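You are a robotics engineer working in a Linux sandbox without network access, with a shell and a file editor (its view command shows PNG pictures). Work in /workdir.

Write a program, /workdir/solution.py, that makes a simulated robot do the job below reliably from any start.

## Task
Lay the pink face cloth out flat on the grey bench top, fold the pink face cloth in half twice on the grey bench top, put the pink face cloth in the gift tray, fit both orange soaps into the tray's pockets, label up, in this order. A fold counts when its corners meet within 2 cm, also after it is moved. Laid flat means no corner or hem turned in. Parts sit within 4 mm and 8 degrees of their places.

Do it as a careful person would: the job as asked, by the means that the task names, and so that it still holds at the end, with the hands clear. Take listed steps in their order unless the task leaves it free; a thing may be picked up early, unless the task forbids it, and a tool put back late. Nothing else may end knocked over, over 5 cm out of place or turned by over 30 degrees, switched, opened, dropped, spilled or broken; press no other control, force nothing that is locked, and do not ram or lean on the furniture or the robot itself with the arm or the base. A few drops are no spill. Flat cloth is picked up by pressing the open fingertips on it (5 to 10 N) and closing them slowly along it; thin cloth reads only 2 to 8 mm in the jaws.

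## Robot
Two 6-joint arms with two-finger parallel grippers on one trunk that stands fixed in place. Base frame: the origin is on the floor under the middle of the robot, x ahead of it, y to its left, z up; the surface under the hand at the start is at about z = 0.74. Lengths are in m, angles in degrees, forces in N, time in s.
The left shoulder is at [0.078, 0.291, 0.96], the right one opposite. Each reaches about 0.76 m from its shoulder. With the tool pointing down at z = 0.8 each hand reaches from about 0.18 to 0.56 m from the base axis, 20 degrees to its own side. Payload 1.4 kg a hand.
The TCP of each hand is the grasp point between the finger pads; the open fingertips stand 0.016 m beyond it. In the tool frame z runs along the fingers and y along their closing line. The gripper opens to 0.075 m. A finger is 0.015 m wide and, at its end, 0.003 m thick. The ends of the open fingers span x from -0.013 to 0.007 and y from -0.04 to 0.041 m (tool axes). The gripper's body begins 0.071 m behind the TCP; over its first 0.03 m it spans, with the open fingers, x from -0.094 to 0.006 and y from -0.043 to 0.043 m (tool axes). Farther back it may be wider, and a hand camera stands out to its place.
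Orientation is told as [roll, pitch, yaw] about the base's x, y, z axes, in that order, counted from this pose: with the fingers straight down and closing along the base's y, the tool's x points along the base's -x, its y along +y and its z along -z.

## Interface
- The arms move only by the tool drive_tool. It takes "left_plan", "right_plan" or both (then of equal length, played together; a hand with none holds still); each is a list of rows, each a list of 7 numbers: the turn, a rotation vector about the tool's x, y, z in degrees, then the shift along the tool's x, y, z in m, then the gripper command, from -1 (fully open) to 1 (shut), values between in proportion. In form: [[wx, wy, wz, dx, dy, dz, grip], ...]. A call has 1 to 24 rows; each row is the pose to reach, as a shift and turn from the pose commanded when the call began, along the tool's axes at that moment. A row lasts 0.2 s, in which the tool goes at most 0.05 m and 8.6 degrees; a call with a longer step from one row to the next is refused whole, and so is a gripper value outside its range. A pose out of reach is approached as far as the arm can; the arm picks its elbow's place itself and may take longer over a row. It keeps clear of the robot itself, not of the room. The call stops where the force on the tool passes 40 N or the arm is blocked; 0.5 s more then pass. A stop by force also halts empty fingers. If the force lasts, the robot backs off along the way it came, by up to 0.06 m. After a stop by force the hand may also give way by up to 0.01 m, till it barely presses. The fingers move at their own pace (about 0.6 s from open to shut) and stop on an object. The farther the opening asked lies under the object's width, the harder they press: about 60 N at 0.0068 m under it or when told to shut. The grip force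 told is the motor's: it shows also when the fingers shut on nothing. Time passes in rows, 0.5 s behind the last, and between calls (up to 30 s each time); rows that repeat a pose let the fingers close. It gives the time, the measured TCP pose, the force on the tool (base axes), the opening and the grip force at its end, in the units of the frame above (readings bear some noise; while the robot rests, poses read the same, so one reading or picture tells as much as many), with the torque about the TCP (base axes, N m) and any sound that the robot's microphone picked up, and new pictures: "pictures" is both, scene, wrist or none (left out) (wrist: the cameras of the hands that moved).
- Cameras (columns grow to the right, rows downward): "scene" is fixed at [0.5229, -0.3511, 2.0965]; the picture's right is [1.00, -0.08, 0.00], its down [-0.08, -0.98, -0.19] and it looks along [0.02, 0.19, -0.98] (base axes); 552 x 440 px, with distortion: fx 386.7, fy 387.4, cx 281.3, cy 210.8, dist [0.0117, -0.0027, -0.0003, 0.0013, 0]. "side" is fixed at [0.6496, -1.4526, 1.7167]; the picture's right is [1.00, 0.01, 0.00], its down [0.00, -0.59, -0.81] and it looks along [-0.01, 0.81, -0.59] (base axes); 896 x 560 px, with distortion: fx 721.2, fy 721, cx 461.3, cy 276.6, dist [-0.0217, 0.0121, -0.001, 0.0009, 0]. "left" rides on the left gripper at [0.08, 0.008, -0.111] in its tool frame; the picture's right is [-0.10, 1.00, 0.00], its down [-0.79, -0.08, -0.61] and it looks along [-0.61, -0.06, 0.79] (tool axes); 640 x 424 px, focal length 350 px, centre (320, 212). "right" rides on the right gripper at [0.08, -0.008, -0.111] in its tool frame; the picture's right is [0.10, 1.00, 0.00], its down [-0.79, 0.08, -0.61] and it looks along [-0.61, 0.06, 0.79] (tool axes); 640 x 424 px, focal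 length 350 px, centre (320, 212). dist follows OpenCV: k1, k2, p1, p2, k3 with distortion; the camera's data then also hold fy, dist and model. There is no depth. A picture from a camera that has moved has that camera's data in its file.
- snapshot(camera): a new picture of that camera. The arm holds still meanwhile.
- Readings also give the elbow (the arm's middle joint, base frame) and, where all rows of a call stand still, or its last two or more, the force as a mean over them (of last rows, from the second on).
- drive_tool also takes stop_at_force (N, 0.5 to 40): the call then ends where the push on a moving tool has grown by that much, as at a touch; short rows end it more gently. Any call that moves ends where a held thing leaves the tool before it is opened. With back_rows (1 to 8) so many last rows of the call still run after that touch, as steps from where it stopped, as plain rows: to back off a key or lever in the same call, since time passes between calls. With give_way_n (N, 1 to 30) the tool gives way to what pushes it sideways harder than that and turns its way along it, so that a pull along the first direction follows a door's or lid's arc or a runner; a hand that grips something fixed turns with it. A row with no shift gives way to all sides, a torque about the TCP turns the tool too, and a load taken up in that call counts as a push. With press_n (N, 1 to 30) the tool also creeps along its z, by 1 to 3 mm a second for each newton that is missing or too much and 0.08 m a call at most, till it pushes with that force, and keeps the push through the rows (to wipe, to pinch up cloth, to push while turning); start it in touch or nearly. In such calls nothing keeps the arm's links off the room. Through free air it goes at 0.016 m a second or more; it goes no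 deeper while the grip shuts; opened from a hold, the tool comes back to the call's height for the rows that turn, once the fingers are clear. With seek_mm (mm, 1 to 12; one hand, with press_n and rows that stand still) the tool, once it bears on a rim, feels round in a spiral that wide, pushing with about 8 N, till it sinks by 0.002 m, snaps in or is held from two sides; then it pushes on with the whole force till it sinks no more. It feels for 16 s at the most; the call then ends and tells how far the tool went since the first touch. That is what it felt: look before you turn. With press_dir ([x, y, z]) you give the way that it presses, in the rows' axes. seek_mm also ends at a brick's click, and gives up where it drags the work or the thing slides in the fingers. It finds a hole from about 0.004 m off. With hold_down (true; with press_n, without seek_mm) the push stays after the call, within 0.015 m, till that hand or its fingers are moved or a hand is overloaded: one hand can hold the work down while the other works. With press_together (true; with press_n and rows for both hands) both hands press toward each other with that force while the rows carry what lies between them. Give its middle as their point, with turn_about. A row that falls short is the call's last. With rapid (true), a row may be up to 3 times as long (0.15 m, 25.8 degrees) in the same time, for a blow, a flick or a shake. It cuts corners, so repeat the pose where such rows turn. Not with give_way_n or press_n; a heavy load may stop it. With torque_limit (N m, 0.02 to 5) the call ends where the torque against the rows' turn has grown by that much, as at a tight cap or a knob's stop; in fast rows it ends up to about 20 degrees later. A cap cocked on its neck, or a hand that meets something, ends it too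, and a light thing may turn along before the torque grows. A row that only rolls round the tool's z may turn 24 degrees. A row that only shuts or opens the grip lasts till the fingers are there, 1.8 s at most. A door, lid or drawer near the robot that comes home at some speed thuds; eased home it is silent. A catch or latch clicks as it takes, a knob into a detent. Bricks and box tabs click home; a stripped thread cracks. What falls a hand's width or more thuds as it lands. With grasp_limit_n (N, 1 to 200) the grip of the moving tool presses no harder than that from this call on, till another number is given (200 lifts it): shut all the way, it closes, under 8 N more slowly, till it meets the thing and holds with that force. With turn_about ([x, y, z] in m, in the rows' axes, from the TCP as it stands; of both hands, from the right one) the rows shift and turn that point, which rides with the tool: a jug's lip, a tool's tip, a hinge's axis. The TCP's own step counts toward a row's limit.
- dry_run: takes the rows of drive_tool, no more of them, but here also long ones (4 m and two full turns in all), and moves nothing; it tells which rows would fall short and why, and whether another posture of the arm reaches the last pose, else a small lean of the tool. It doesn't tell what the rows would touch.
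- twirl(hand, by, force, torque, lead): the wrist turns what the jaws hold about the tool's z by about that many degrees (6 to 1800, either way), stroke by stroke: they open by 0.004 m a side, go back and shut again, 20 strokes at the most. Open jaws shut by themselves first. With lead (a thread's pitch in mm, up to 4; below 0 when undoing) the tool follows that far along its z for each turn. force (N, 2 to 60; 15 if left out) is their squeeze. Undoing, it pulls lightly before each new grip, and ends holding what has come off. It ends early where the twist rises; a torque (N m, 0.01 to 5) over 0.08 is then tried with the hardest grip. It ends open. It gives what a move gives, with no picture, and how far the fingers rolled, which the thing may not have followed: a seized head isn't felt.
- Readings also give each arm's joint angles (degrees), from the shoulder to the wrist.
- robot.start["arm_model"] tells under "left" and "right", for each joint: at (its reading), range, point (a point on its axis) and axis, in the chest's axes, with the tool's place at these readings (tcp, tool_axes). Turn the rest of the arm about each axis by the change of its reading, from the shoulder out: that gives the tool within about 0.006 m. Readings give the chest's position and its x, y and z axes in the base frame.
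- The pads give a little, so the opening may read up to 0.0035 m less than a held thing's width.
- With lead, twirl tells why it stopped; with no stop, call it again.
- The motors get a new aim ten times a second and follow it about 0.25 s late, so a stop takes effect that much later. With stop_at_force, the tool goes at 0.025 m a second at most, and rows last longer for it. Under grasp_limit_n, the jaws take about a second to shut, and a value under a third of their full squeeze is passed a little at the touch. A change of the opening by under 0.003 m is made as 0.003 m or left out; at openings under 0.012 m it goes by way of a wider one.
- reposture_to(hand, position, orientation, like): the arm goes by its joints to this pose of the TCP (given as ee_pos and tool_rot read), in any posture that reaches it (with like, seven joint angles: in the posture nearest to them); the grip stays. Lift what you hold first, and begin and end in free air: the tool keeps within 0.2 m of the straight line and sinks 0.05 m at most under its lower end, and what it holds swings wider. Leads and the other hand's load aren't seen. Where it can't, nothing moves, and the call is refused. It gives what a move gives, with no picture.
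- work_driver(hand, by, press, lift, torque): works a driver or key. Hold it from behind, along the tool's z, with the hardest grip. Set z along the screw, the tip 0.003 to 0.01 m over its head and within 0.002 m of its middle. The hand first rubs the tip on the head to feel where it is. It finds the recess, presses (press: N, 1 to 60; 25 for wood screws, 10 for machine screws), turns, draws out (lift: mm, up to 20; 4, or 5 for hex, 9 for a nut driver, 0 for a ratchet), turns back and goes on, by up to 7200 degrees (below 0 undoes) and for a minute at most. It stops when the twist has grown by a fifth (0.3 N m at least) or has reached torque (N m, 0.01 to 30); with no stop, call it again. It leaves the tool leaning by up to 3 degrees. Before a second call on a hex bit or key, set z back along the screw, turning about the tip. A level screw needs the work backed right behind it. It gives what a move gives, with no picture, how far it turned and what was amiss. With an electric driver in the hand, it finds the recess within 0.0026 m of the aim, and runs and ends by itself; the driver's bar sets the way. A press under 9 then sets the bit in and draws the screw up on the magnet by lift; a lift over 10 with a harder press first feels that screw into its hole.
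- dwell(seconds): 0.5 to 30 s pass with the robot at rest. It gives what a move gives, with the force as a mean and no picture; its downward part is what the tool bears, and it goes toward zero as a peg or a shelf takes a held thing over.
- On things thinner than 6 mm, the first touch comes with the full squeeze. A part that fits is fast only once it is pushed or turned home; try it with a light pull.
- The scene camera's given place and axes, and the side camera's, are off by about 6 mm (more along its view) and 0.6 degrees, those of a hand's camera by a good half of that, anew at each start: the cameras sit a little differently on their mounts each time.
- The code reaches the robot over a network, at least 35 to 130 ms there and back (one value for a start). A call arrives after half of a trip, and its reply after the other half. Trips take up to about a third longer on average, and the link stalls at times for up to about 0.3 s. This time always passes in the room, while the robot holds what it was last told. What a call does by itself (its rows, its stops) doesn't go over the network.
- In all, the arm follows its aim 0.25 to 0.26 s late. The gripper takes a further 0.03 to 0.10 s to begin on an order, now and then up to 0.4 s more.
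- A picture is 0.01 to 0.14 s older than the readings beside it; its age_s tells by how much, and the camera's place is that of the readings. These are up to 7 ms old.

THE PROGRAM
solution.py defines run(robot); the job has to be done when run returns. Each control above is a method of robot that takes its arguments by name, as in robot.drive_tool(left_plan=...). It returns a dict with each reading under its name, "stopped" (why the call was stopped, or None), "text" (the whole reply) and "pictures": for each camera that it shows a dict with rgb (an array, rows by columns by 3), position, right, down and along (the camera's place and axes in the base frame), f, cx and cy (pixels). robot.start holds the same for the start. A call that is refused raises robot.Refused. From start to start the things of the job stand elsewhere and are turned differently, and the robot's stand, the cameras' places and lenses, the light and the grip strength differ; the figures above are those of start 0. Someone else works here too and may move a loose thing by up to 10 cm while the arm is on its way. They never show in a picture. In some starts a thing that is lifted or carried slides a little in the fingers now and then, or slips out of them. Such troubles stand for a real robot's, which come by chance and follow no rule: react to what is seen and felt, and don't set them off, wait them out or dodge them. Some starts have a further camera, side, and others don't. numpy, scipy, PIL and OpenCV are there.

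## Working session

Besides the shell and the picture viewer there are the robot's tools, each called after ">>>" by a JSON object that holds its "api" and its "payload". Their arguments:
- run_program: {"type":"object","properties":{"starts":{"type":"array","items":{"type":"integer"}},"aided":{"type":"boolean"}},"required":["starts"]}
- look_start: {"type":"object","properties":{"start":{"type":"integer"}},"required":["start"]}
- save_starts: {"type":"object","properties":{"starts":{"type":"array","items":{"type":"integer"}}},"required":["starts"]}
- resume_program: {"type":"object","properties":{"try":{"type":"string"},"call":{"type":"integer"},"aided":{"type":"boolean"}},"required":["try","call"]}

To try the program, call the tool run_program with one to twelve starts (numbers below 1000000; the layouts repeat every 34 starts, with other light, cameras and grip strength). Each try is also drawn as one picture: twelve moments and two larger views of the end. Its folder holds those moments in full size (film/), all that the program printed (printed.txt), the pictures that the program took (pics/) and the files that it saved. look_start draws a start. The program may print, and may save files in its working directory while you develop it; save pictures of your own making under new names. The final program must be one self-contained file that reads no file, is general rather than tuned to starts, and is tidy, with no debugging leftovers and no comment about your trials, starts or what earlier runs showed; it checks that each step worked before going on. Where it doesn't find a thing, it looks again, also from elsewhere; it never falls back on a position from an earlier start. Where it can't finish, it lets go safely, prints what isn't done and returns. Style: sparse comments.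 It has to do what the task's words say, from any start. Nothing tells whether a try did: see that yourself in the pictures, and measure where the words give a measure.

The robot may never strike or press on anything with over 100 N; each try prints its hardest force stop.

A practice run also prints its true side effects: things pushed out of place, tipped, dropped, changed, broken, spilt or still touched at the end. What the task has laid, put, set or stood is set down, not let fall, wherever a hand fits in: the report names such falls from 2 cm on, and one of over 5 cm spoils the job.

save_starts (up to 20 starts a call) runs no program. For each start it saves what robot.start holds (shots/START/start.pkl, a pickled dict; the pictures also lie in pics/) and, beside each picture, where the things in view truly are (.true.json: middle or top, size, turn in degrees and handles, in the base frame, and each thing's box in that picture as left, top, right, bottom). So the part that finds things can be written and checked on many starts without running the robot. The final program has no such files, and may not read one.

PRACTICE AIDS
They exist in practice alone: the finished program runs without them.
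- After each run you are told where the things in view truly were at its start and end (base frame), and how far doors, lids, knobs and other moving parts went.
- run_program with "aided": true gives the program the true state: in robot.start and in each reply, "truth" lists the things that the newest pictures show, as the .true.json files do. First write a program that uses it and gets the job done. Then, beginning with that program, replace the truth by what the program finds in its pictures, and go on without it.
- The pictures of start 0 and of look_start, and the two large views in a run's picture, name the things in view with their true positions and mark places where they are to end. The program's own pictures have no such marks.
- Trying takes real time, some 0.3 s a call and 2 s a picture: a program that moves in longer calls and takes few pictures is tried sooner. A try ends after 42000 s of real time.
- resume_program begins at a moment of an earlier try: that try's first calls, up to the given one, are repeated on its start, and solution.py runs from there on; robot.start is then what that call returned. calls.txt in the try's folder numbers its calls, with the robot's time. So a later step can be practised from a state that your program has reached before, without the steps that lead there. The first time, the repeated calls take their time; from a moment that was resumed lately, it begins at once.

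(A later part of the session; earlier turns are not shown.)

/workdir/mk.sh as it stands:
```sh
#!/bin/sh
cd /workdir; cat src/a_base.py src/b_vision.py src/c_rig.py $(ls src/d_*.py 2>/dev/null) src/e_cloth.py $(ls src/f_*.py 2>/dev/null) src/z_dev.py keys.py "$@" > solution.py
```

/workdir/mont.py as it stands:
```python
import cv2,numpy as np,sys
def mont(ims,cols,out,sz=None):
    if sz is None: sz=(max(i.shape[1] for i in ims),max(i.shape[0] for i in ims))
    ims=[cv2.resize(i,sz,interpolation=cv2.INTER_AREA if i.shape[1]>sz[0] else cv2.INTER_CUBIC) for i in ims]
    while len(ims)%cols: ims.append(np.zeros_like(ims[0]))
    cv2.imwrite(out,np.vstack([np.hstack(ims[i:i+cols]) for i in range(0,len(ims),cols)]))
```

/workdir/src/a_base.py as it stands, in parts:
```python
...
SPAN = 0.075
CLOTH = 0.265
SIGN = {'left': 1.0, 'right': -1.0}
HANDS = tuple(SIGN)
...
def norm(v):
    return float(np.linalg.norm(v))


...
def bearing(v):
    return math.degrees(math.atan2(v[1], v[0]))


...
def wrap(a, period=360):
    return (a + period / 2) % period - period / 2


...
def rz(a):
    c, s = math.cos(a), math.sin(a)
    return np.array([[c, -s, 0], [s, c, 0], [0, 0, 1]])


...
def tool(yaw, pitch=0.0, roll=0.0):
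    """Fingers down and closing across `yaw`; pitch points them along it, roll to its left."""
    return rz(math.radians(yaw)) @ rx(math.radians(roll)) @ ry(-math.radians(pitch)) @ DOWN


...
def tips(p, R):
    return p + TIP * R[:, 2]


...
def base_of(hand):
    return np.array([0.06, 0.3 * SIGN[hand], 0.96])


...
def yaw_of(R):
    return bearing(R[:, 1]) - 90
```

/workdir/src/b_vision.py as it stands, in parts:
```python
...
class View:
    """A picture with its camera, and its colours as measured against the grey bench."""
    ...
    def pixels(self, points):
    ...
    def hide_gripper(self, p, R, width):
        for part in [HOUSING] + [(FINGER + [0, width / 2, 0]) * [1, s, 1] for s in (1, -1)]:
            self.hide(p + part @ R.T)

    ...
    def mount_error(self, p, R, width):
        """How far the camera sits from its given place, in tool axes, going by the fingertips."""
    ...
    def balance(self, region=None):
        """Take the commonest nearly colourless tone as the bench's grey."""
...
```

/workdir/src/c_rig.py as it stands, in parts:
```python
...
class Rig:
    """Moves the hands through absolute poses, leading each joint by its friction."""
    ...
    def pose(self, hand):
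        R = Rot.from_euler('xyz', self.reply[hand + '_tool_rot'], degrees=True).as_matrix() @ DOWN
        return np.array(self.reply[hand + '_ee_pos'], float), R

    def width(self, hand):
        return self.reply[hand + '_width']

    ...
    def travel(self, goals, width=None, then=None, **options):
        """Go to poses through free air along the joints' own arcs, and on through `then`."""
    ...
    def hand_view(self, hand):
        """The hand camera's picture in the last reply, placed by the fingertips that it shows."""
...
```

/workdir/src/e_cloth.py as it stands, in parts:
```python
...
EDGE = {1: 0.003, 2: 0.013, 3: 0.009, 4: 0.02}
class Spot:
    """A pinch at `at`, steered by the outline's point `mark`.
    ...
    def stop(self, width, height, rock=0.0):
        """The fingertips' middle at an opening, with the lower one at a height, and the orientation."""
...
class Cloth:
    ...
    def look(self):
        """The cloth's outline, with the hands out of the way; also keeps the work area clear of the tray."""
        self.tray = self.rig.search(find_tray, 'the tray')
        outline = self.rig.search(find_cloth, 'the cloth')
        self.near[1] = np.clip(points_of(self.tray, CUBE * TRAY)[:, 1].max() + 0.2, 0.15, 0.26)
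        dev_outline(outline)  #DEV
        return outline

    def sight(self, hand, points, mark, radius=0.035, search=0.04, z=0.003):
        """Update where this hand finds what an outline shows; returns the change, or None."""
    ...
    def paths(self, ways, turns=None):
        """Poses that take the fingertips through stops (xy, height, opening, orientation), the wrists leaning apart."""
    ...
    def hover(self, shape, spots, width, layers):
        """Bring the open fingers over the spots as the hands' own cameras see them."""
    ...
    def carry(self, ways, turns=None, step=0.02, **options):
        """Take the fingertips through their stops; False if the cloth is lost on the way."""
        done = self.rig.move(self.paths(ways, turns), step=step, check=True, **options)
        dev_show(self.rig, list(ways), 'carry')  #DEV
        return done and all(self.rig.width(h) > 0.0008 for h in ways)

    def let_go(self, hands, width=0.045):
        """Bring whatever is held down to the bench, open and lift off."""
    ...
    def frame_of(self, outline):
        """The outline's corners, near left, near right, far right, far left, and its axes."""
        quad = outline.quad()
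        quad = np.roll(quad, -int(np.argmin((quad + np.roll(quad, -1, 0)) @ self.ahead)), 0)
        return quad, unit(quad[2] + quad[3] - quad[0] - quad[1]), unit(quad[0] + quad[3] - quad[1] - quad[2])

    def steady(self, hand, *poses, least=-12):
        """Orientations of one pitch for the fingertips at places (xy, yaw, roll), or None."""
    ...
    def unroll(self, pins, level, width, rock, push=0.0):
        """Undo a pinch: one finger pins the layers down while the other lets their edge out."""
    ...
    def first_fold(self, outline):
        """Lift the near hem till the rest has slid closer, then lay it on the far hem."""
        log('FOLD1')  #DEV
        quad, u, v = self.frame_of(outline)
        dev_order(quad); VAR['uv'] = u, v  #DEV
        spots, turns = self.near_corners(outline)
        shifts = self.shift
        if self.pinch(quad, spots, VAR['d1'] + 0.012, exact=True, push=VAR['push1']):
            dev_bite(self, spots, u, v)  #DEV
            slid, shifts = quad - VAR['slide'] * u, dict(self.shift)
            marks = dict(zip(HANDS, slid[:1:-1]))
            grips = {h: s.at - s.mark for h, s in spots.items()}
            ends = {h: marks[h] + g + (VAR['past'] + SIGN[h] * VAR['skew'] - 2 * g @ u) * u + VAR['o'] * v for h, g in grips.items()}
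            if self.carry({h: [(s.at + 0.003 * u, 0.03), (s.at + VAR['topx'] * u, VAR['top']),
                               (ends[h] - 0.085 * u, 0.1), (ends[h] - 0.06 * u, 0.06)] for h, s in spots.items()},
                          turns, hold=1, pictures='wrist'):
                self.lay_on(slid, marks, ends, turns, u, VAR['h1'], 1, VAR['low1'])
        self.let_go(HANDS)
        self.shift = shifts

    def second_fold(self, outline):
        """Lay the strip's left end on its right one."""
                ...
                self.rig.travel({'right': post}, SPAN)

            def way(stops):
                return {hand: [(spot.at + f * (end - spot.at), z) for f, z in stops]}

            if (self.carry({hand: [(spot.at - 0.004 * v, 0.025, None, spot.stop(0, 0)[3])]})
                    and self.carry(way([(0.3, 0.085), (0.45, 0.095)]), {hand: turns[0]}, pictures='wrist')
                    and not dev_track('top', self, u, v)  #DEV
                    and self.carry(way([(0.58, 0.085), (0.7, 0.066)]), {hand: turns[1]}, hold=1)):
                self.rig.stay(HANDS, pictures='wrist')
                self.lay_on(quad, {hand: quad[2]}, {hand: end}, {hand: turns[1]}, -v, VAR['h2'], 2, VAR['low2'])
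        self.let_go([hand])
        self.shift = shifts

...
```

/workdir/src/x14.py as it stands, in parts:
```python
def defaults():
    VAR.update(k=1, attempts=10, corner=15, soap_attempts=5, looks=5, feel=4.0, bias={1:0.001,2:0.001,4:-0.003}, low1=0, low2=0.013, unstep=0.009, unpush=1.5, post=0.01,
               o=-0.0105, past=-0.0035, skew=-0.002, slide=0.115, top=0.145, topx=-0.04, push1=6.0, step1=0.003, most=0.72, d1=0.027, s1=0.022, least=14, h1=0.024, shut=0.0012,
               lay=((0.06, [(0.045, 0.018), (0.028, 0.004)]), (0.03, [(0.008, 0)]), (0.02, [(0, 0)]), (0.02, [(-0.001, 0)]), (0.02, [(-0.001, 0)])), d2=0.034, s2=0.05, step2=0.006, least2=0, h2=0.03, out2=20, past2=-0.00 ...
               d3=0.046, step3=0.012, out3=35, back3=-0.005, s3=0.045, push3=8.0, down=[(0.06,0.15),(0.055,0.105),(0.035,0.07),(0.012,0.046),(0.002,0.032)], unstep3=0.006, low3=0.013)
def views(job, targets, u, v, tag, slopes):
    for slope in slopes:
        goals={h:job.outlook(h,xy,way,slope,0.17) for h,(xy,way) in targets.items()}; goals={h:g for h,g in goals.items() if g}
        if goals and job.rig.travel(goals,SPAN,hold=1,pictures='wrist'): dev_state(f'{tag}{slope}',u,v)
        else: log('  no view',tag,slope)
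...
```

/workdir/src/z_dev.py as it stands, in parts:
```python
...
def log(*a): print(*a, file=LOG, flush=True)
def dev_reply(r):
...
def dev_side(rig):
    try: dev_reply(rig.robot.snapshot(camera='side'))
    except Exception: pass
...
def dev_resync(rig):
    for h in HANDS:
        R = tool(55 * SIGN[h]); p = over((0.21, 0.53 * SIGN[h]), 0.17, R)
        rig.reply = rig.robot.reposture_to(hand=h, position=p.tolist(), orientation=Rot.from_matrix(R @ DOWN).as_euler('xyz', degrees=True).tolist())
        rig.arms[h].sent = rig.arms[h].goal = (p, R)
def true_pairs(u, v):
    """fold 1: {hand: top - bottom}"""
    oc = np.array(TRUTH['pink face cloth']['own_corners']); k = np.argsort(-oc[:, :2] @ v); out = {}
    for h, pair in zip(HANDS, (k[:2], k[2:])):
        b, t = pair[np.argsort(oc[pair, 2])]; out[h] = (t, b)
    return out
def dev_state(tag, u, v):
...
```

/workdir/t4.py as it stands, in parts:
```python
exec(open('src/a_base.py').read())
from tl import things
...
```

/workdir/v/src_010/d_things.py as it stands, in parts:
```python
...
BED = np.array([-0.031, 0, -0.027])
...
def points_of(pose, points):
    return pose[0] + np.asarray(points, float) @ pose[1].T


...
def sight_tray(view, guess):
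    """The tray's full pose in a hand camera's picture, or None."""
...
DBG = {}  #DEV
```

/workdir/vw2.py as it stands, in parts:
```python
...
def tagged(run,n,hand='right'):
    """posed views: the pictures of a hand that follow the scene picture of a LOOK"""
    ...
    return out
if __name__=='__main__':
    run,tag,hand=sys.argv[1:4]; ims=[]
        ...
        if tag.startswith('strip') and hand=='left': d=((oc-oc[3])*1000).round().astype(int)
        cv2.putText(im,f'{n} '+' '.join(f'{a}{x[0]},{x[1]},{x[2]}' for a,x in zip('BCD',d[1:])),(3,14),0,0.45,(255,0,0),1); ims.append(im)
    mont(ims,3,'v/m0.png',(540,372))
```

View /workdir/v/m0.png

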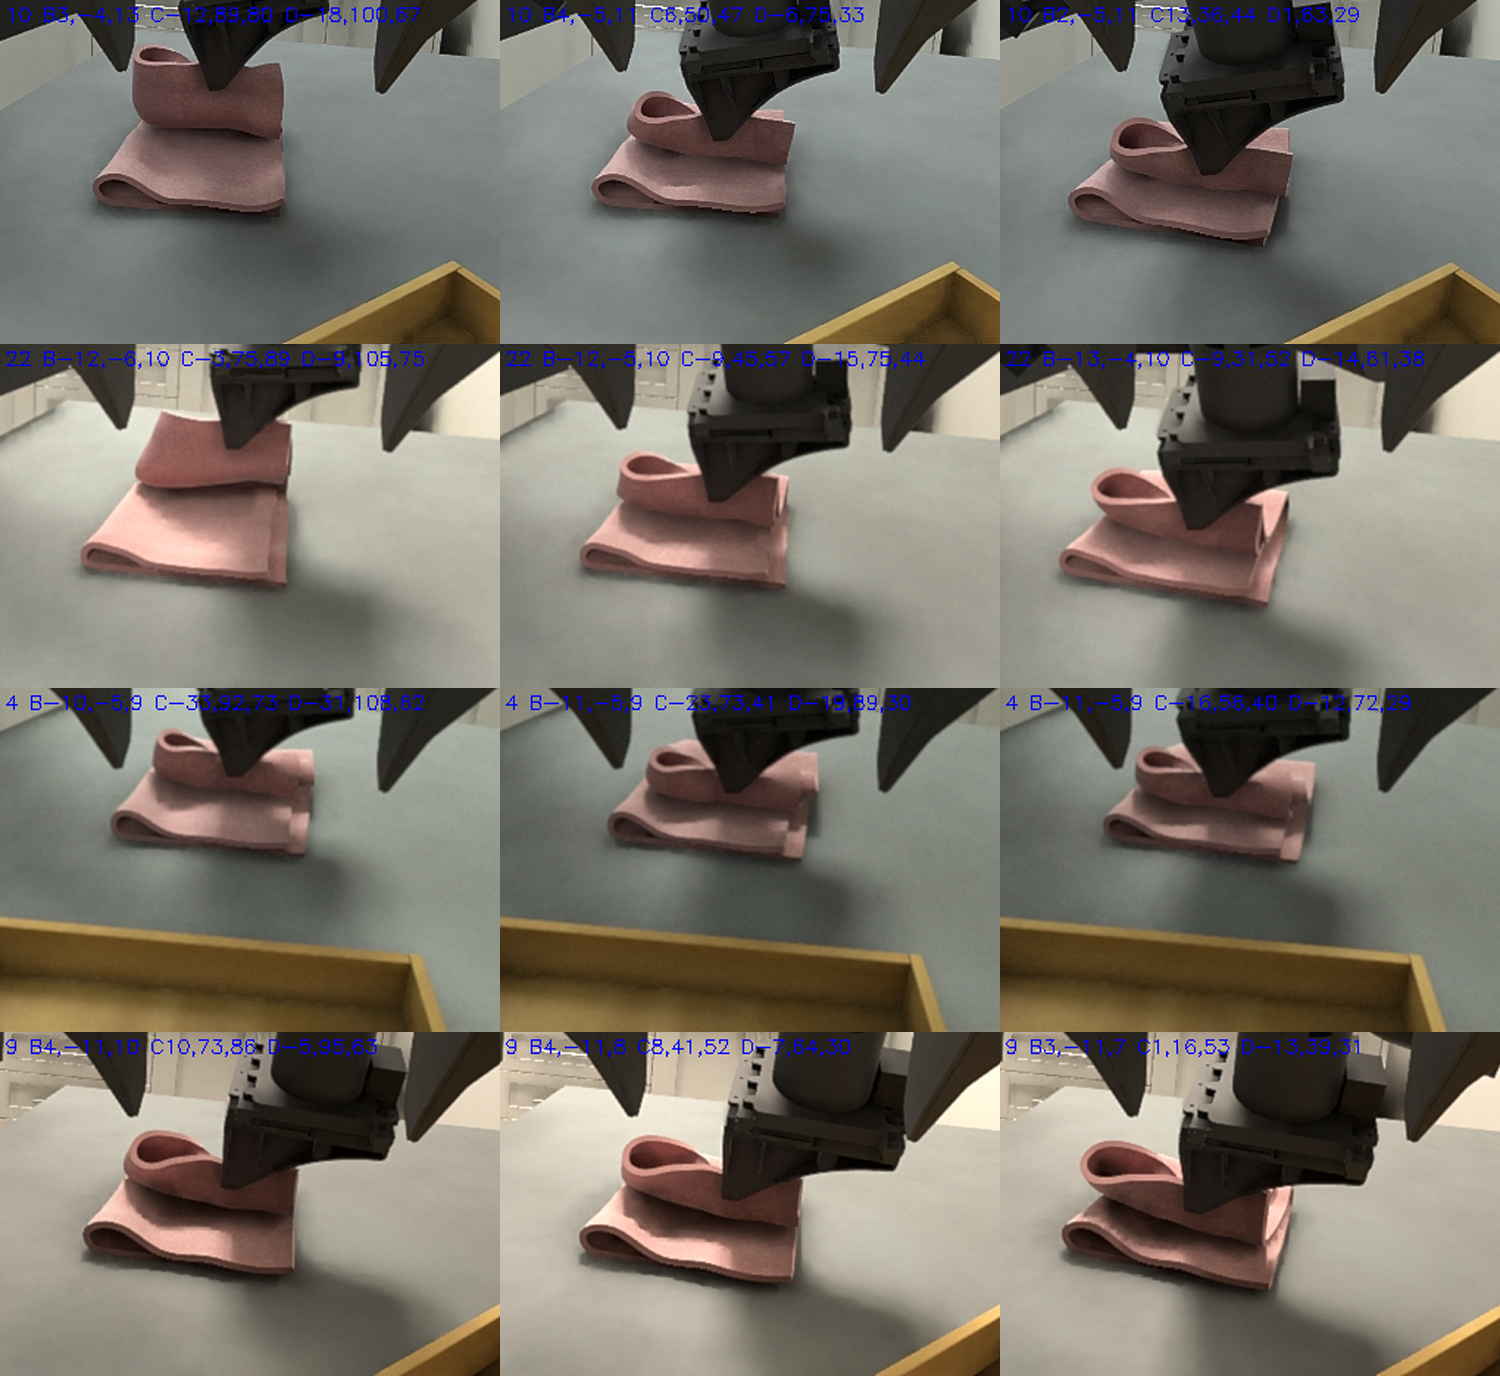

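```bash
cd /workdir; cat > src/x21.py <<'E'

def corners_now():
    return np.array(TRUTH['pink face cloth']['own_corners'])[VAR['order']]
def trial_lay(self, shape, marks, ends, turns, way, height, layers, low=False):
    rig=self.rig; u,v=VAR['uv']; idx={'left':3,'right':2} if layers==1 else {'left':2}
    for h in ends: self.sight(h, shape, marks[h], 0.022, 0.06, EDGE[layers] + 0.001)
    oc0=corners_now(); r=lambda a: np.round(np.asarray(a)*1000).astype(int).tolist()
    for name,T in VAR['trials'][layers]:
        log('TRIAL',name); start=corners_now(); out=[]
        for x,z in T:
            d=corners_now()-oc0
            self.carry({h:[(xy+d[idx[h],:2]-x/1000*way,z/1000)] for h,xy in ends.items()},turns,0.02,hold=1,pictures='wrist')
            oc=corners_now(); top={'left':0,'right':1}
            log('  AT',x,z,*[f"{h[0]}: slide {r((oc[idx[h],:2]-start[idx[h],:2])@way)} gap {r((oc[top[h],:2]-oc[idx[h],:2])@way)} tip {r((tips(*rig.pose(h))[:2]-oc[idx[h],:2])@way)}" for h in ends])
        if name!=VAR['trials'][layers][-1][0]:
            d=corners_now()-oc0
            self.carry({h:[(xy+d[idx[h],:2]-x/1000*way,z/1000) for x,z in ((25,50),(90,90),(150,70),(175,45),(140,85),(105,95))] for h,xy in ends.items()},turns,0.03,hold=1,pictures='wrist')
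    d=corners_now()-oc0
    pins = {h: Spot(xy+d[idx[h],:2] - 0.003 * way, None, tool(yaw_of(turns[h]), math.degrees(math.asin(-turns[h][2, 0]))), -way) for h, xy in ends.items()}
    low=0.008 if layers==1 else 0.013
    self.carry({h: [s.stop(0.006, low)[:2] + (None, s.R)] for h, s in pins.items()}, None, 0.008, hold=1, pictures='wrist')
    self.unroll(pins, low, 0.04 + 0.006 * layers, lambda w: -0.3 * w)
def main(robot):
    dev_reply(robot.start); defaults()
    rig=Rig(robot); dev_resync(rig); job=Cloth(rig); Cloth.lay_on=trial_lay
    VAR['trials']={2:[('T1',[(70,90),(50,80),(35,68),(25,55),(12,35),(0,18)]),('T2',[(70,95),(40,90),(20,75),(10,55),(5,35),(0,18)]),('T3',[(65,70),(40,62),(25,60),(10,58),(8,40),(0,18)])],
                   1:[('T1',[(70,90),(50,75),(35,58),(24,42),(12,26),(0,12)]),('T2',[(70,95),(40,85),(20,65),(10,45),(5,26),(0,12)]),('T3',[(65,60),(40,52),(25,50),(10,48),(8,30),(0,12)])]}
    o=job.look(); q,u,v=job.frame_of(o)
    if o.area>0.8*CLOTH**2:
        job.first_fold(o); job.look(); dev_state('fold1',u,v)
    else:
        VAR['pairs']=P=true_pairs(u,v); VAR['order']=[P['left'][0],P['right'][0],P['right'][1],P['left'][1]]; dev_state('fold1',u,v)
        job.second_fold(o); job.look(); dev_state('fold2',u,v)
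E
sed -i 's/(ends\[h\] - 0.085 \* u, 0.1), (ends\[h\] - 0.06 \* u, 0.06)\]/(ends[h] - 0.085 * u, 0.1)]/; s/self.carry(way(\[(0.58, 0.085), (0.7, 0.066)\])/self.carry(way([(0.55, 0.095)])/' src/e_cloth.py
./mk.sh src/x14.py src/x21.py; for s in "[2,2,2,2]" "[3,3,3]"; do SEQ=$s timeout 300 python3 fake.py 4 | tail -3; grep EXC -A8 log.txt; tail -3 log.txt | cut -c1-200; done
```

```text
4 63.40000000000002
  carry   t=57 r p=[0.447 0.032 0.818] e=[0.6 0.2 1.4] rot=[-18. -14.  94.] F=[ 0. -1. -1.] w=0.04600125 ff=0
LOOK t=63/1 area=1.03 angles=[88, 98, 88, 93] open=0.48 top=0.793 oc=[[0.624, 0.242, 0.742], [0.502, 0.247, 0.746], [0.527, 0.112, 0.743], [0.686, 0.118, 0.743]]
ST fold1 B[-159, -7] C[-184, 128] D[-62, 124] max=225 z [3, 3, 6, 2] A [686, 123] top 53 t=63
4 70.20000000000003
  carry   t=64 l p=[0.409 0.04  0.824] e=[ 0.3 -0.6  1.3] rot=[-18.  -5.   2.] F=[-0.  0. -1.] w=0.05200125 ff=0
LOOK t=70/1 area=0.53 angles=[95, 89, 94, 92] open=0.48 top=0.793 oc=[[0.624, 0.242, 0.742], [0.502, 0.247, 0.746], [0.527, 0.112, 0.743], [0.686, 0.118, 0.743]]
ST fold2 B[-159, -7] C[-184, 128] D[-62, 124] max=225 z [3, 3, 6, 2] A [686, 121] top 53 t=70
```

>>> {"api": "resume_program", "payload": {"try": "019_start4", "call": 82, "aided": true}}

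```text
start 4: the program ran to its end; ended at 173 s after 75 calls; force stops 0; side effects: none; picture: runs/031_start4/film.png
truly, at the start (base frame, m): pink face cloth middle [0.625, 0.208, 0.755], its own corners [[0.624, 0.242, 0.742], [0.502, 0.247, 0.746], [0.527, 0.112, 0.743], [0.686, 0.118, 0.743]], 48% lying open; grey bench top top [0.545, -0.18, 0.74], turned -90.0 degrees; gift tray top [0.438, -0.208, 0.745], turned -79.0 degrees; wooden gift tray middle [0.444, -0.238, 0.756], turned -79.0 degrees; lemongrass guest soap middle [0.237, -0.267, 0.754], turned -87.0 degrees; lemongrass guest soap middle [0.241, -0.345, 0.754], turned -87.0 degrees; white soap tray middle [0.239, -0.306, 0.744], turned -87.0 degrees
truly, at the end (base frame, m): pink face cloth middle [0.378, 0.097, 0.753], its own corners [[0.437, 0.069, 0.775], [0.447, 0.034, 0.761], [0.45, 0.037, 0.749], [0.44, 0.03, 0.743]], 28% lying open; grey bench top top [0.545, -0.18, 0.74], turned -90.0 degrees; gift tray top [0.438, -0.208, 0.745], turned -79.0 degrees; wooden gift tray middle [0.444, -0.238, 0.756], turned -79.0 degrees; lemongrass guest soap middle [0.237, -0.267, 0.754], turned -87.0 degrees; lemongrass guest soap middle [0.241, -0.345, 0.754], turned -87.0 degrees; white soap tray middle [0.239, -0.306, 0.744], turned -87.0 degrees
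```

>>> {"api": "resume_program", "payload": {"try": "014_start4", "call": 44, "aided": true}}

```text
start 4: the program ran to its end; ended at 127 s after 70 calls; force stops 0; side effects: none; picture: runs/032_start4/film.png
truly, at the start (base frame, m): pink face cloth middle [0.625, 0.208, 0.755], its own corners [[0.624, 0.242, 0.742], [0.502, 0.247, 0.746], [0.527, 0.112, 0.743], [0.686, 0.118, 0.743]], 48% lying open; grey bench top top [0.545, -0.18, 0.74], turned -90.0 degrees; gift tray top [0.438, -0.208, 0.745], turned -79.0 degrees; wooden gift tray middle [0.444, -0.238, 0.756], turned -79.0 degrees; lemongrass guest soap middle [0.237, -0.267, 0.754], turned -87.0 degrees; lemongrass guest soap middle [0.241, -0.345, 0.754], turned -87.0 degrees; white soap tray middle [0.239, -0.306, 0.744], turned -87.0 degrees
truly, at the end (base frame, m): pink face cloth middle [0.4, 0.137, 0.747], its own corners [[0.471, 0.266, 0.743], [0.475, 0.258, 0.754], [0.45, 0.0, 0.755], [0.456, 0.006, 0.743]], 51% lying open; grey bench top top [0.545, -0.18, 0.74], turned -90.0 degrees; gift tray top [0.438, -0.208, 0.745], turned -79.0 degrees; wooden gift tray middle [0.444, -0.238, 0.756], turned -79.0 degrees; lemongrass guest soap middle [0.237, -0.267, 0.754], turned -87.0 degrees; lemongrass guest soap middle [0.241, -0.345, 0.754], turned -87.0 degrees; white soap tray middle [0.239, -0.306, 0.744], turned -87.0 degrees
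```

```bash
cd /workdir; for r in 031 032; do grep -E "TRIAL|  AT|^ST|EXC|gauge|pinch  |LOOK" runs/${r}_start4/log.txt | cut -c1-150; done
```

```text
LOOK t=103/691 area=0.51 angles=[107, 92, 88, 100] open=0.5 top=0.765 oc=[[0.443, 0.279, 0.744], [0.439, 0.28, 0.76], [0.456, 0.018, 0.754], [0.445, 0
ST fold1 B-A[11, 7] C-D[-4, 1] z [3, 14, 20, 4] A [445, -7] D [451, 261] top 25 t=103
  gauge l in=-2.2 side=0.5 level=3.0
  pinch   t=120 l p=[0.388 0.259 0.757] e=[-1.   6.5  1. ] rot=[-17.  -6.   4.] F=[ 0.  3. 14.] w=0.0065 ff=22.1
TRIAL T1
  AT 70 90 l: slide 0 gap -121 tip -109
  AT 50 80 l: slide 0 gap -101 tip -88
  AT 35 68 l: slide 0 gap -87 tip -74
  AT 25 55 l: slide 0 gap -77 tip -62
  AT 12 35 l: slide 0 gap -65 tip -50
  AT 0 18 l: slide 2 gap -56 tip -41
TRIAL T2
  AT 70 95 l: slide 0 gap -121 tip -108
  AT 40 90 l: slide 0 gap -92 tip -78
  AT 20 75 l: slide 0 gap -73 tip -59
  AT 10 55 l: slide 0 gap -61 tip -46
  AT 5 35 l: slide 0 gap -56 tip -42
  AT 0 18 l: slide -1 gap -43 tip -36
TRIAL T3
  AT 65 70 l: slide 0 gap -118 tip -105
  AT 40 62 l: slide 0 gap -93 tip -80
  AT 25 60 l: slide 0 gap -78 tip -64
  AT 10 58 l: slide 0 gap -63 tip -50
  AT 8 40 l: slide 0 gap -59 tip -48
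  AT 0 18 l: slide -1 gap -43 tip -36
LOOK t=173/1230 area=0.27 angles=[104, 100, 105, 98] open=0.28 top=0.787 oc=[[0.437, 0.069, 0.775], [0.447, 0.034, 0.761], [0.45, 0.037, 0.749], [0.44
ST fold2 B[10, 7] C[7, 4] D[-2, 39] max=39 z [3, 9, 21, 35] A [441, 12] top 47 t=173
LOOK t=62/5 area=1.01 angles=[97, 94, 94, 95] open=1.0 top=0.748 oc=[[0.555, 0.287, 0.744], [0.29, 0.267, 0.745], [0.306, 0.005, 0.743], [0.571, 0.019
  gauge l in=-3.6 side=-0.1 level=1.9
  gauge r in=-0.9 side=-3.8 level=0.0
  pinch   t=82 l p=[0.303 0.252 0.758] e=[-6.3 -0.4  1.8] rot=[  6. -14. -88.] F=[-6.  1. 15.] w=0.0035 ff=8.3
  pinch   t=82 r p=[0.319 0.015 0.757] e=[-5.5 -0.3  0.3] rot=[ -6. -14.  95.] F=[-5. -4.  9.] w=0.0043 ff=16.5
BITE l gauged 23 true 16 r gauged 26 true 23
TRIAL T1
  AT 70 90 l: slide 0 gap -101 tip -100 r: slide 0 gap -105 tip -107
  AT 50 75 l: slide 0 gap -82 tip -81 r: slide 0 gap -84 tip -86
  AT 35 58 l: slide 0 gap -67 tip -66 r: slide 0 gap -70 tip -72
  AT 24 42 l: slide 0 gap -56 tip -55 r: slide 0 gap -59 tip -61
  AT 12 26 l: slide 0 gap -44 tip -43 r: slide 0 gap -47 tip -49
  AT 0 12 l: slide 7 gap -40 tip -39 r: slide 2 gap -36 tip -38
TRIAL T2
  AT 70 95 l: slide 0 gap -102 tip -101 r: slide 0 gap -103 tip -106
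  AT 40 85 l: slide 0 gap -73 tip -72 r: slide 0 gap -75 tip -77
  AT 20 65 l: slide 0 gap -53 tip -52 r: slide 0 gap -55 tip -56
  AT 10 45 l: slide 0 gap -42 tip -41 r: slide 0 gap -45 tip -47
  AT 5 26 l: slide 0 gap -37 tip -36 r: slide 0 gap -41 tip -43
  AT 0 12 l: slide 1 gap -33 tip -32 r: slide -1 gap -33 tip -35
TRIAL T3
  AT 65 60 l: slide 0 gap -96 tip -95 r: slide 0 gap -99 tip -101
  AT 40 52 l: slide 0 gap -72 tip -72 r: slide 0 gap -74 tip -76
  AT 25 50 l: slide 0 gap -56 tip -55 r: slide 0 gap -59 tip -61
  AT 10 48 l: slide 0 gap -42 tip -41 r: slide 0 gap -45 tip -47
  AT 8 30 l: slide 0 gap -39 tip -39 r: slide 0 gap -43 tip -45
  AT 0 12 l: slide 5 gap -37 tip -36 r: slide -1 gap -34 tip -36
LOOK t=127/517 area=0.51 angles=[100, 100, 91, 99] open=0.51 top=0.764 oc=[[0.471, 0.266, 0.743], [0.475, 0.258, 0.754], [0.45, 0.0, 0.755], [0.456, 0
ST fold1 B-A[-6, -6] C-D[3, -8] z [3, 15, 14, 3] A [455, -23] D [487, 236] top 24 t=127
```

```bash
cd /workdir; cat > cd.py <<'E'
import json,sys,cv2,glob,os,re,numpy as np,pickle
exec(open('src/a_base.py').read()); exec(open('src/b_vision.py').read()); DBG={}
from vw2 import tagged
from mont import mont
def load(f,hand):
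    j=json.load(open(f+'.json')); j['rgb']=cv2.imread(f+'.png')[...,::-1]; v=View(j)
    # tool pose from the camera's nominal mount
    s=SIGN[hand]; M=np.array([[-0.10*s,1,0],[-0.79,-0.08*s,-0.61],[-0.61,-0.06*s,0.79]]); u_,_,vt=np.linalg.svd(M); M=u_@vt
    R=v.axes.T@M; p=v.at-R@[0.08,0.008*s,-0.111]
    e=v.mount_error(p,R,SPAN)
    if e is not None: v.at=v.at+R@e
    v.hide_gripper(p,R,SPAN); v.balance(); return v,p,R
def data():
    out=[]
    for n in (10,12,19,2,22,3,33,4,5,8,9):
        for hand in HANDS:
            for g,(f,oc) in tagged('028',n,hand).items() if hand=='right' else []: out.append((n,g,hand,f,oc))
        T=tagged('028',n,'right')
        for g in T:
            if g.startswith('strip') and os.path.exists(T[g][0].replace('right','left')+'.png'): out.append((n,g,'left',T[g][0].replace('right','left'),T[g][1]))
    return out
if __name__=='__main__':
    D=data(); print(len(D)); ims=[]
    for n,g,hand,f,oc in D:
        if g==sys.argv[1] and hand==sys.argv[2]:
            v,p,R=load(f,hand); k=(3 if hand=='left' else 0); px=v.pixels(oc[k]).astype(int)
            print(n,g,np.degrees(np.arcsin((v.at-oc[k])[2]/norm(v.at-oc[k]))).round(),round(norm(v.at-oc[k]),3))
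            im=cv2.imread(f+'.png')[::-1,::-1][190:424,150:490].copy()
            d=((oc-oc[k])*1000).round().astype(int)
            cv2.putText(im,f'{n} '+' '.join(f'{a}{x[0]},{x[1]},{x[2]}' for a,x in zip('BCD',d[1:])),(3,14),0,0.45,(255,0,0),1); ims.append(im)
    mont(ims,4,'v/m0.png',(408,281))
E
python3 cd.py strip35 left; cp v/m0.png v/m1.png;  python3 cd.py tray38 right
```

```text
82
10 strip35 37.0 0.175
12 strip35 37.0 0.176
19 strip35 38.0 0.179
2 strip35 37.0 0.172
22 strip35 38.0 0.174
3 strip35 38.0 0.166
33 strip35 36.0 0.176
4 strip35 38.0 0.173
5 strip35 36.0 0.175
8 strip35 37.0 0.177
82
10 tray38 35.0 0.188
12 tray38 28.0 0.17
19 tray38 37.0 0.168
22 tray38 35.0 0.186
3 tray38 22.0 0.305
33 tray38 33.0 0.187
4 tray38 36.0 0.179
5 tray38 35.0 0.182
8 tray38 41.0 0.165
9 tray38 31.0 0.208
```

View /workdir/v/m1.png

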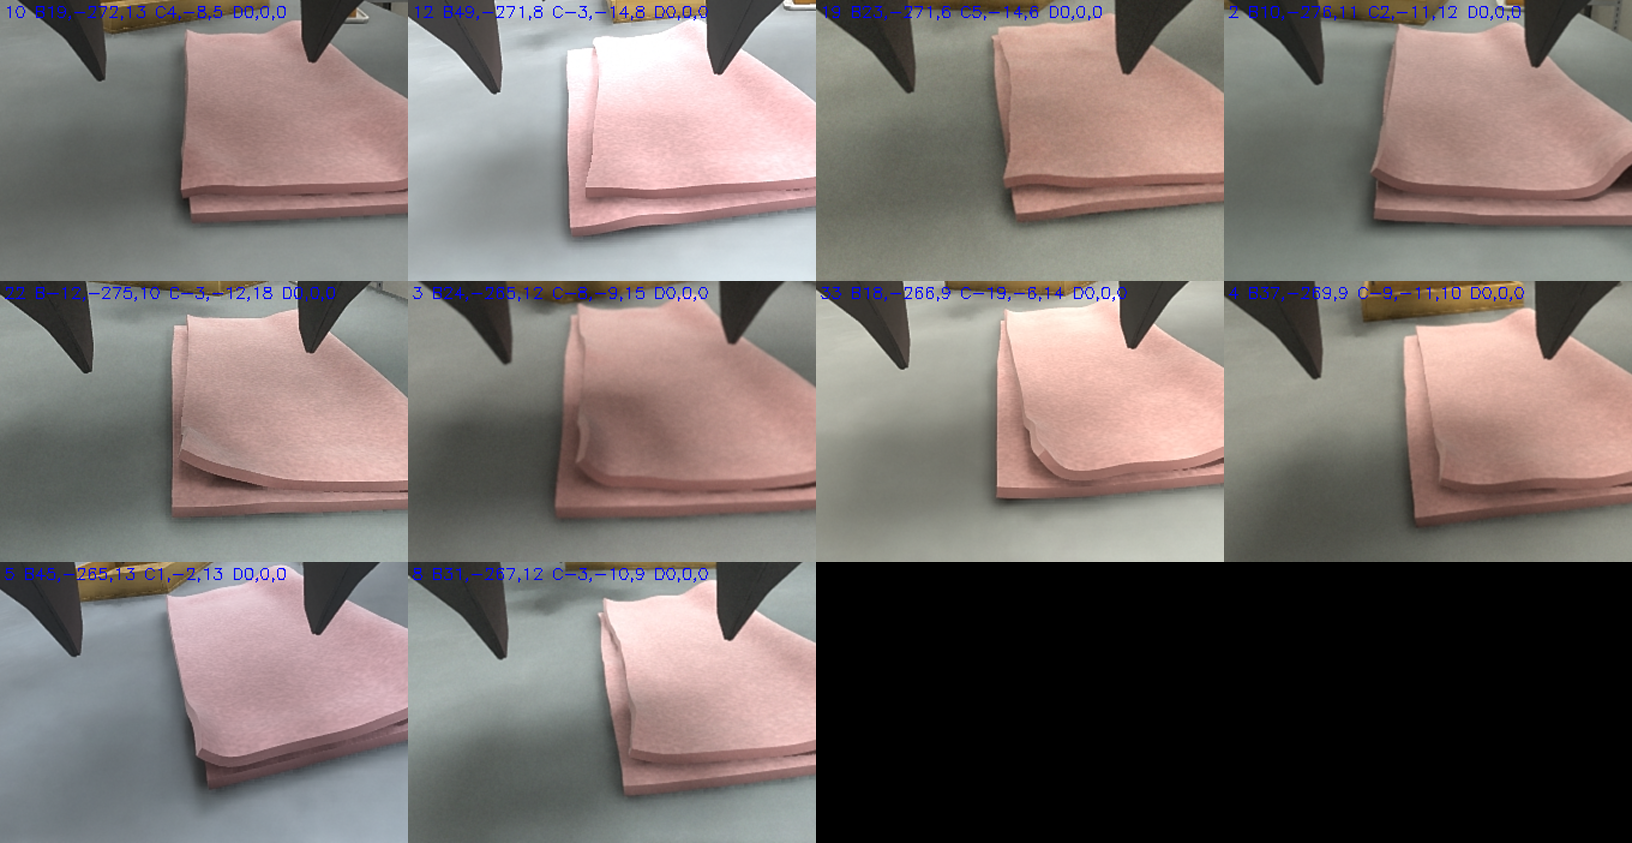

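View /workdir/v/m0.png

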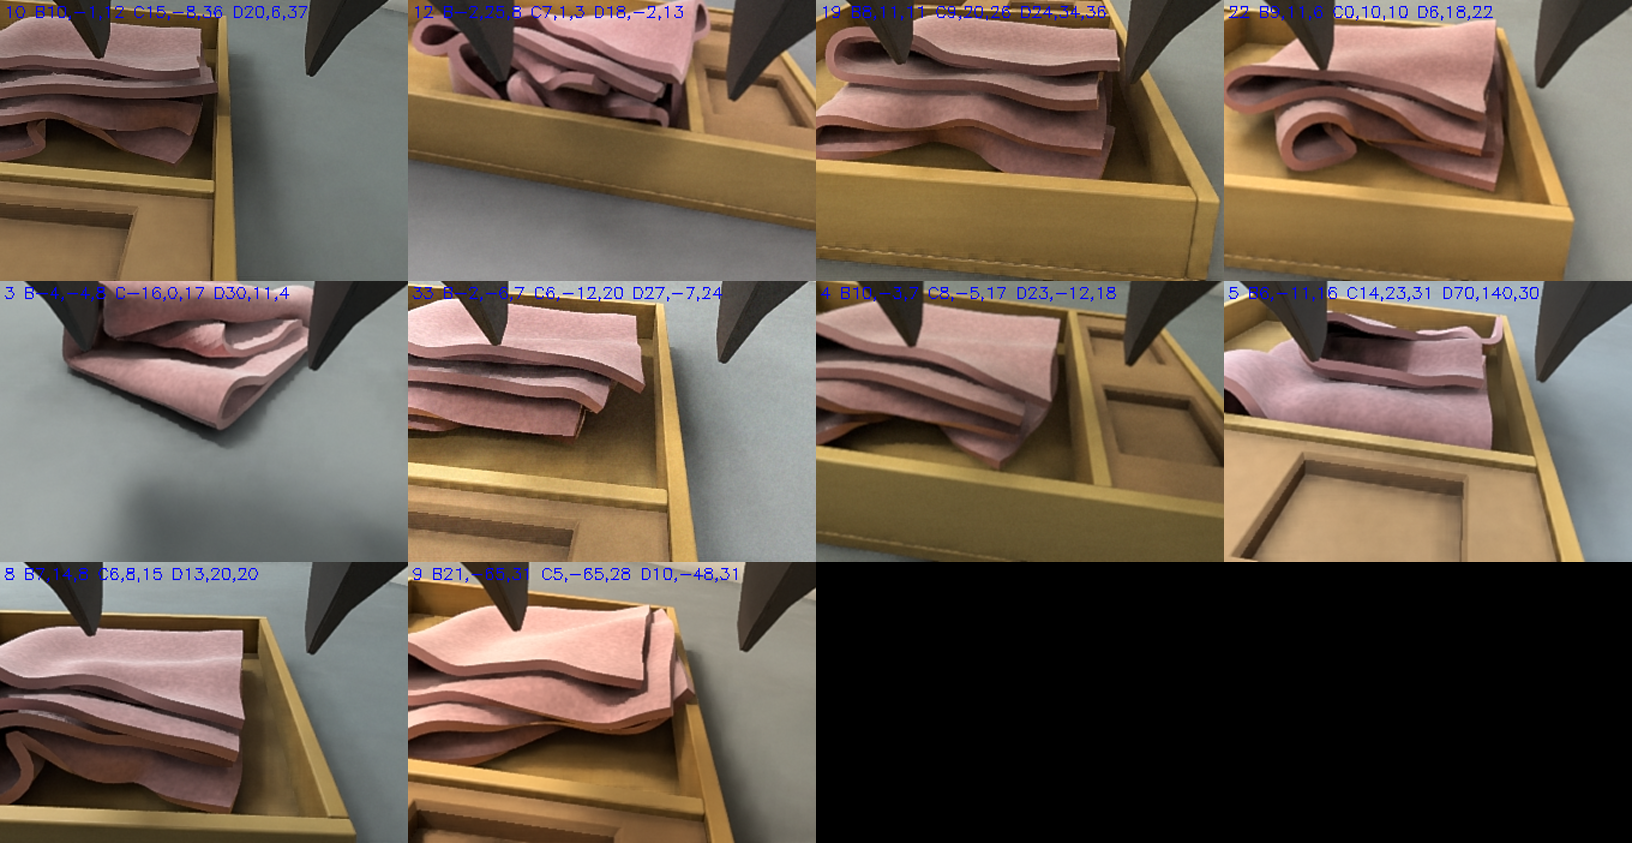

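```bash
cd /workdir; cat src/x17.py; cat > src/x22.py <<'E'

def ridge_stow(self, outline, to_tray=True, ku=0.045, kv=0.062, angle=0, push=9.0, limit=20):
    rig, hand = self.rig, 'right'
    quad, u, v = self.frame_of(outline); centre=quad.mean(0)
    at = quad[2] - ku*u + kv*v; yaw=bearing(u)+angle
    bed=points_of(self.tray, BED)[:2]; azimuth=bearing(bed-base_of(hand)[:2])
    spin = min((wrap(bearing(self.tray[1][:,0])-bearing(u),90)+k for k in (-90,0,90)), key=lambda a: abs(wrap(yaw+a-azimuth-15))) if to_tray else 0
    Q=rz(math.radians(spin))[:2,:2]; end=bed+Q@(at-centre) if to_tray else at
    turns=self.steady(hand,(at,yaw,0),(end,yaw+spin,0)); log('turns',spin,turns and turns[0][2,0])
    seen=None
    if to_tray:
        rig.travel({hand: self.paths({hand:[(end,0.1)]},{hand:turns[1]})[hand][0][:2]}, SPAN, hold=1, pictures='wrist')
        shift = np.r_[self.shift[hand], 0]
        seen = sight_tray(rig.hand_view(hand), (self.tray[0] + shift, self.tray[1])); log('  tray', None if seen is None else (seen[0] - self.tray[0] - shift) * 1000)
    spot=Spot(at,centre,turns[0]); spot.radius=0.06
    if not self.hover(outline.points,{hand:spot},SPAN,4): return log('no hover')
    if seen is not None: end=points_of(seen,BED)[:2]-self.shift[hand]+Q@(at-centre)
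    def go(xy,R,stops,**o):
        self.carry({hand:[(xy,*s) for s in stops]},{hand:R},o.pop('step',0.01),**o); dev_state('step',u,v) if 'pictures' in o else 0
    go(at,turns[0],[(0.014,)]); go(at,turns[0],[(0.012,)],push=push,hold=2,pictures='wrist')
    go(at,turns[0],[(0.012,w) for w in np.linspace(SPAN,0.045,7)],push=push,hold=1,pictures='wrist')
    go(at,turns[0],[(0.012,w) for w in np.linspace(0.045,0.012,8)],push=push,hold=3,pictures='wrist',grasp_limit_n=limit)
    go(at,turns[0],[(0.05,),(0.1,)],step=0.015,hold=1,pictures='wrist'); dev_side(rig)
    if to_tray: self.carry({hand:[(end,0.1)]},{hand:turns[1]},0.025,hold=1,pictures='wrist'); dev_side(rig)
    u,v=Q@u,Q@v; z=0.005*to_tray
    go(end,turns[1],[(0.04+z,),(0.016+z,)],hold=1,pictures='wrist')
    go(end,turns[1],[(0.012+z,)],push=push*0.6,hold=1)
    go(end,turns[1],[(0.012+z,w) for w in np.linspace(rig.width(hand),SPAN,12)],push=push*0.6,hold=2,pictures='wrist')
    go(end,turns[1],[(0.03+z,),(0.06,)],hold=1,pictures='wrist')
    self.let_go([hand]); o=self.look(); dev_state('stow',u,v); log('off centre',o.centre-bed,'area',o.area/CLOTH**2); dev_side(rig)
    return o,u,v
def main(robot):
    dev_reply(robot.start); defaults()
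    rig=Rig(robot); dev_resync(rig); job=Cloth(rig)
    o=job.look(); q,u,v=job.frame_of(o)
    oc=np.array(TRUTH['pink face cloth']['own_corners']); A,B,C,D=np.argsort(oc[:,2]); VAR['pairs']=dict(left=(C,D),right=(B,A)); dev_state('fold2',u,v)
    o,u,v=ridge_stow(job,o)
    q=o.quad(); c=q[np.argmax(q@(u-v))]
    views(job,{'right':(c,v)},u,v,'tray',(40,))
E
./mk.sh src/x14.py src/x22.py; SEQ="[4,4,4]" timeout 300 python3 fake.py 10 | tail -3; grep EXC -A8 log.txt; tail -3 log.txt | cut -c1-200
```

```text
def main(robot):
    dev_reply(robot.start); defaults()
    rig=Rig(robot); dev_resync(rig); job=Cloth(rig)
    o=job.look(); q,u,v=job.frame_of(o); oc=np.array(TRUTH['pink face cloth']['own_corners']); A,B,C,D=np.argsort(oc[:,2])
    VAR['pairs']=dict(left=(C,D),right=(B,A)); VAR['order']=[C,B,A,D]; dev_state('fold2',u,v)
    job.stow(o); o,_,w=after_stow(job); q=o.quad(); c=q[np.argmax(q@(-left_of(w)-w))]
    views(job,{'right':(c,w)},-left_of(w),w,'tray',(46,68))
10 44.99999999999999
ST stow B[-10, -129] C[-102, 64] D[-100, 9] max=213 z [3, 3, 5, 21] A [767, -21] top 52 t=38
off centre [-0.159  0.262] area 0.25903439130772943
ST tray40 B[-10, -129] C[-102, 64] D[-100, 9] max=213 z [3, 3, 5, 21] A [767, -21] top 52 t=45
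```

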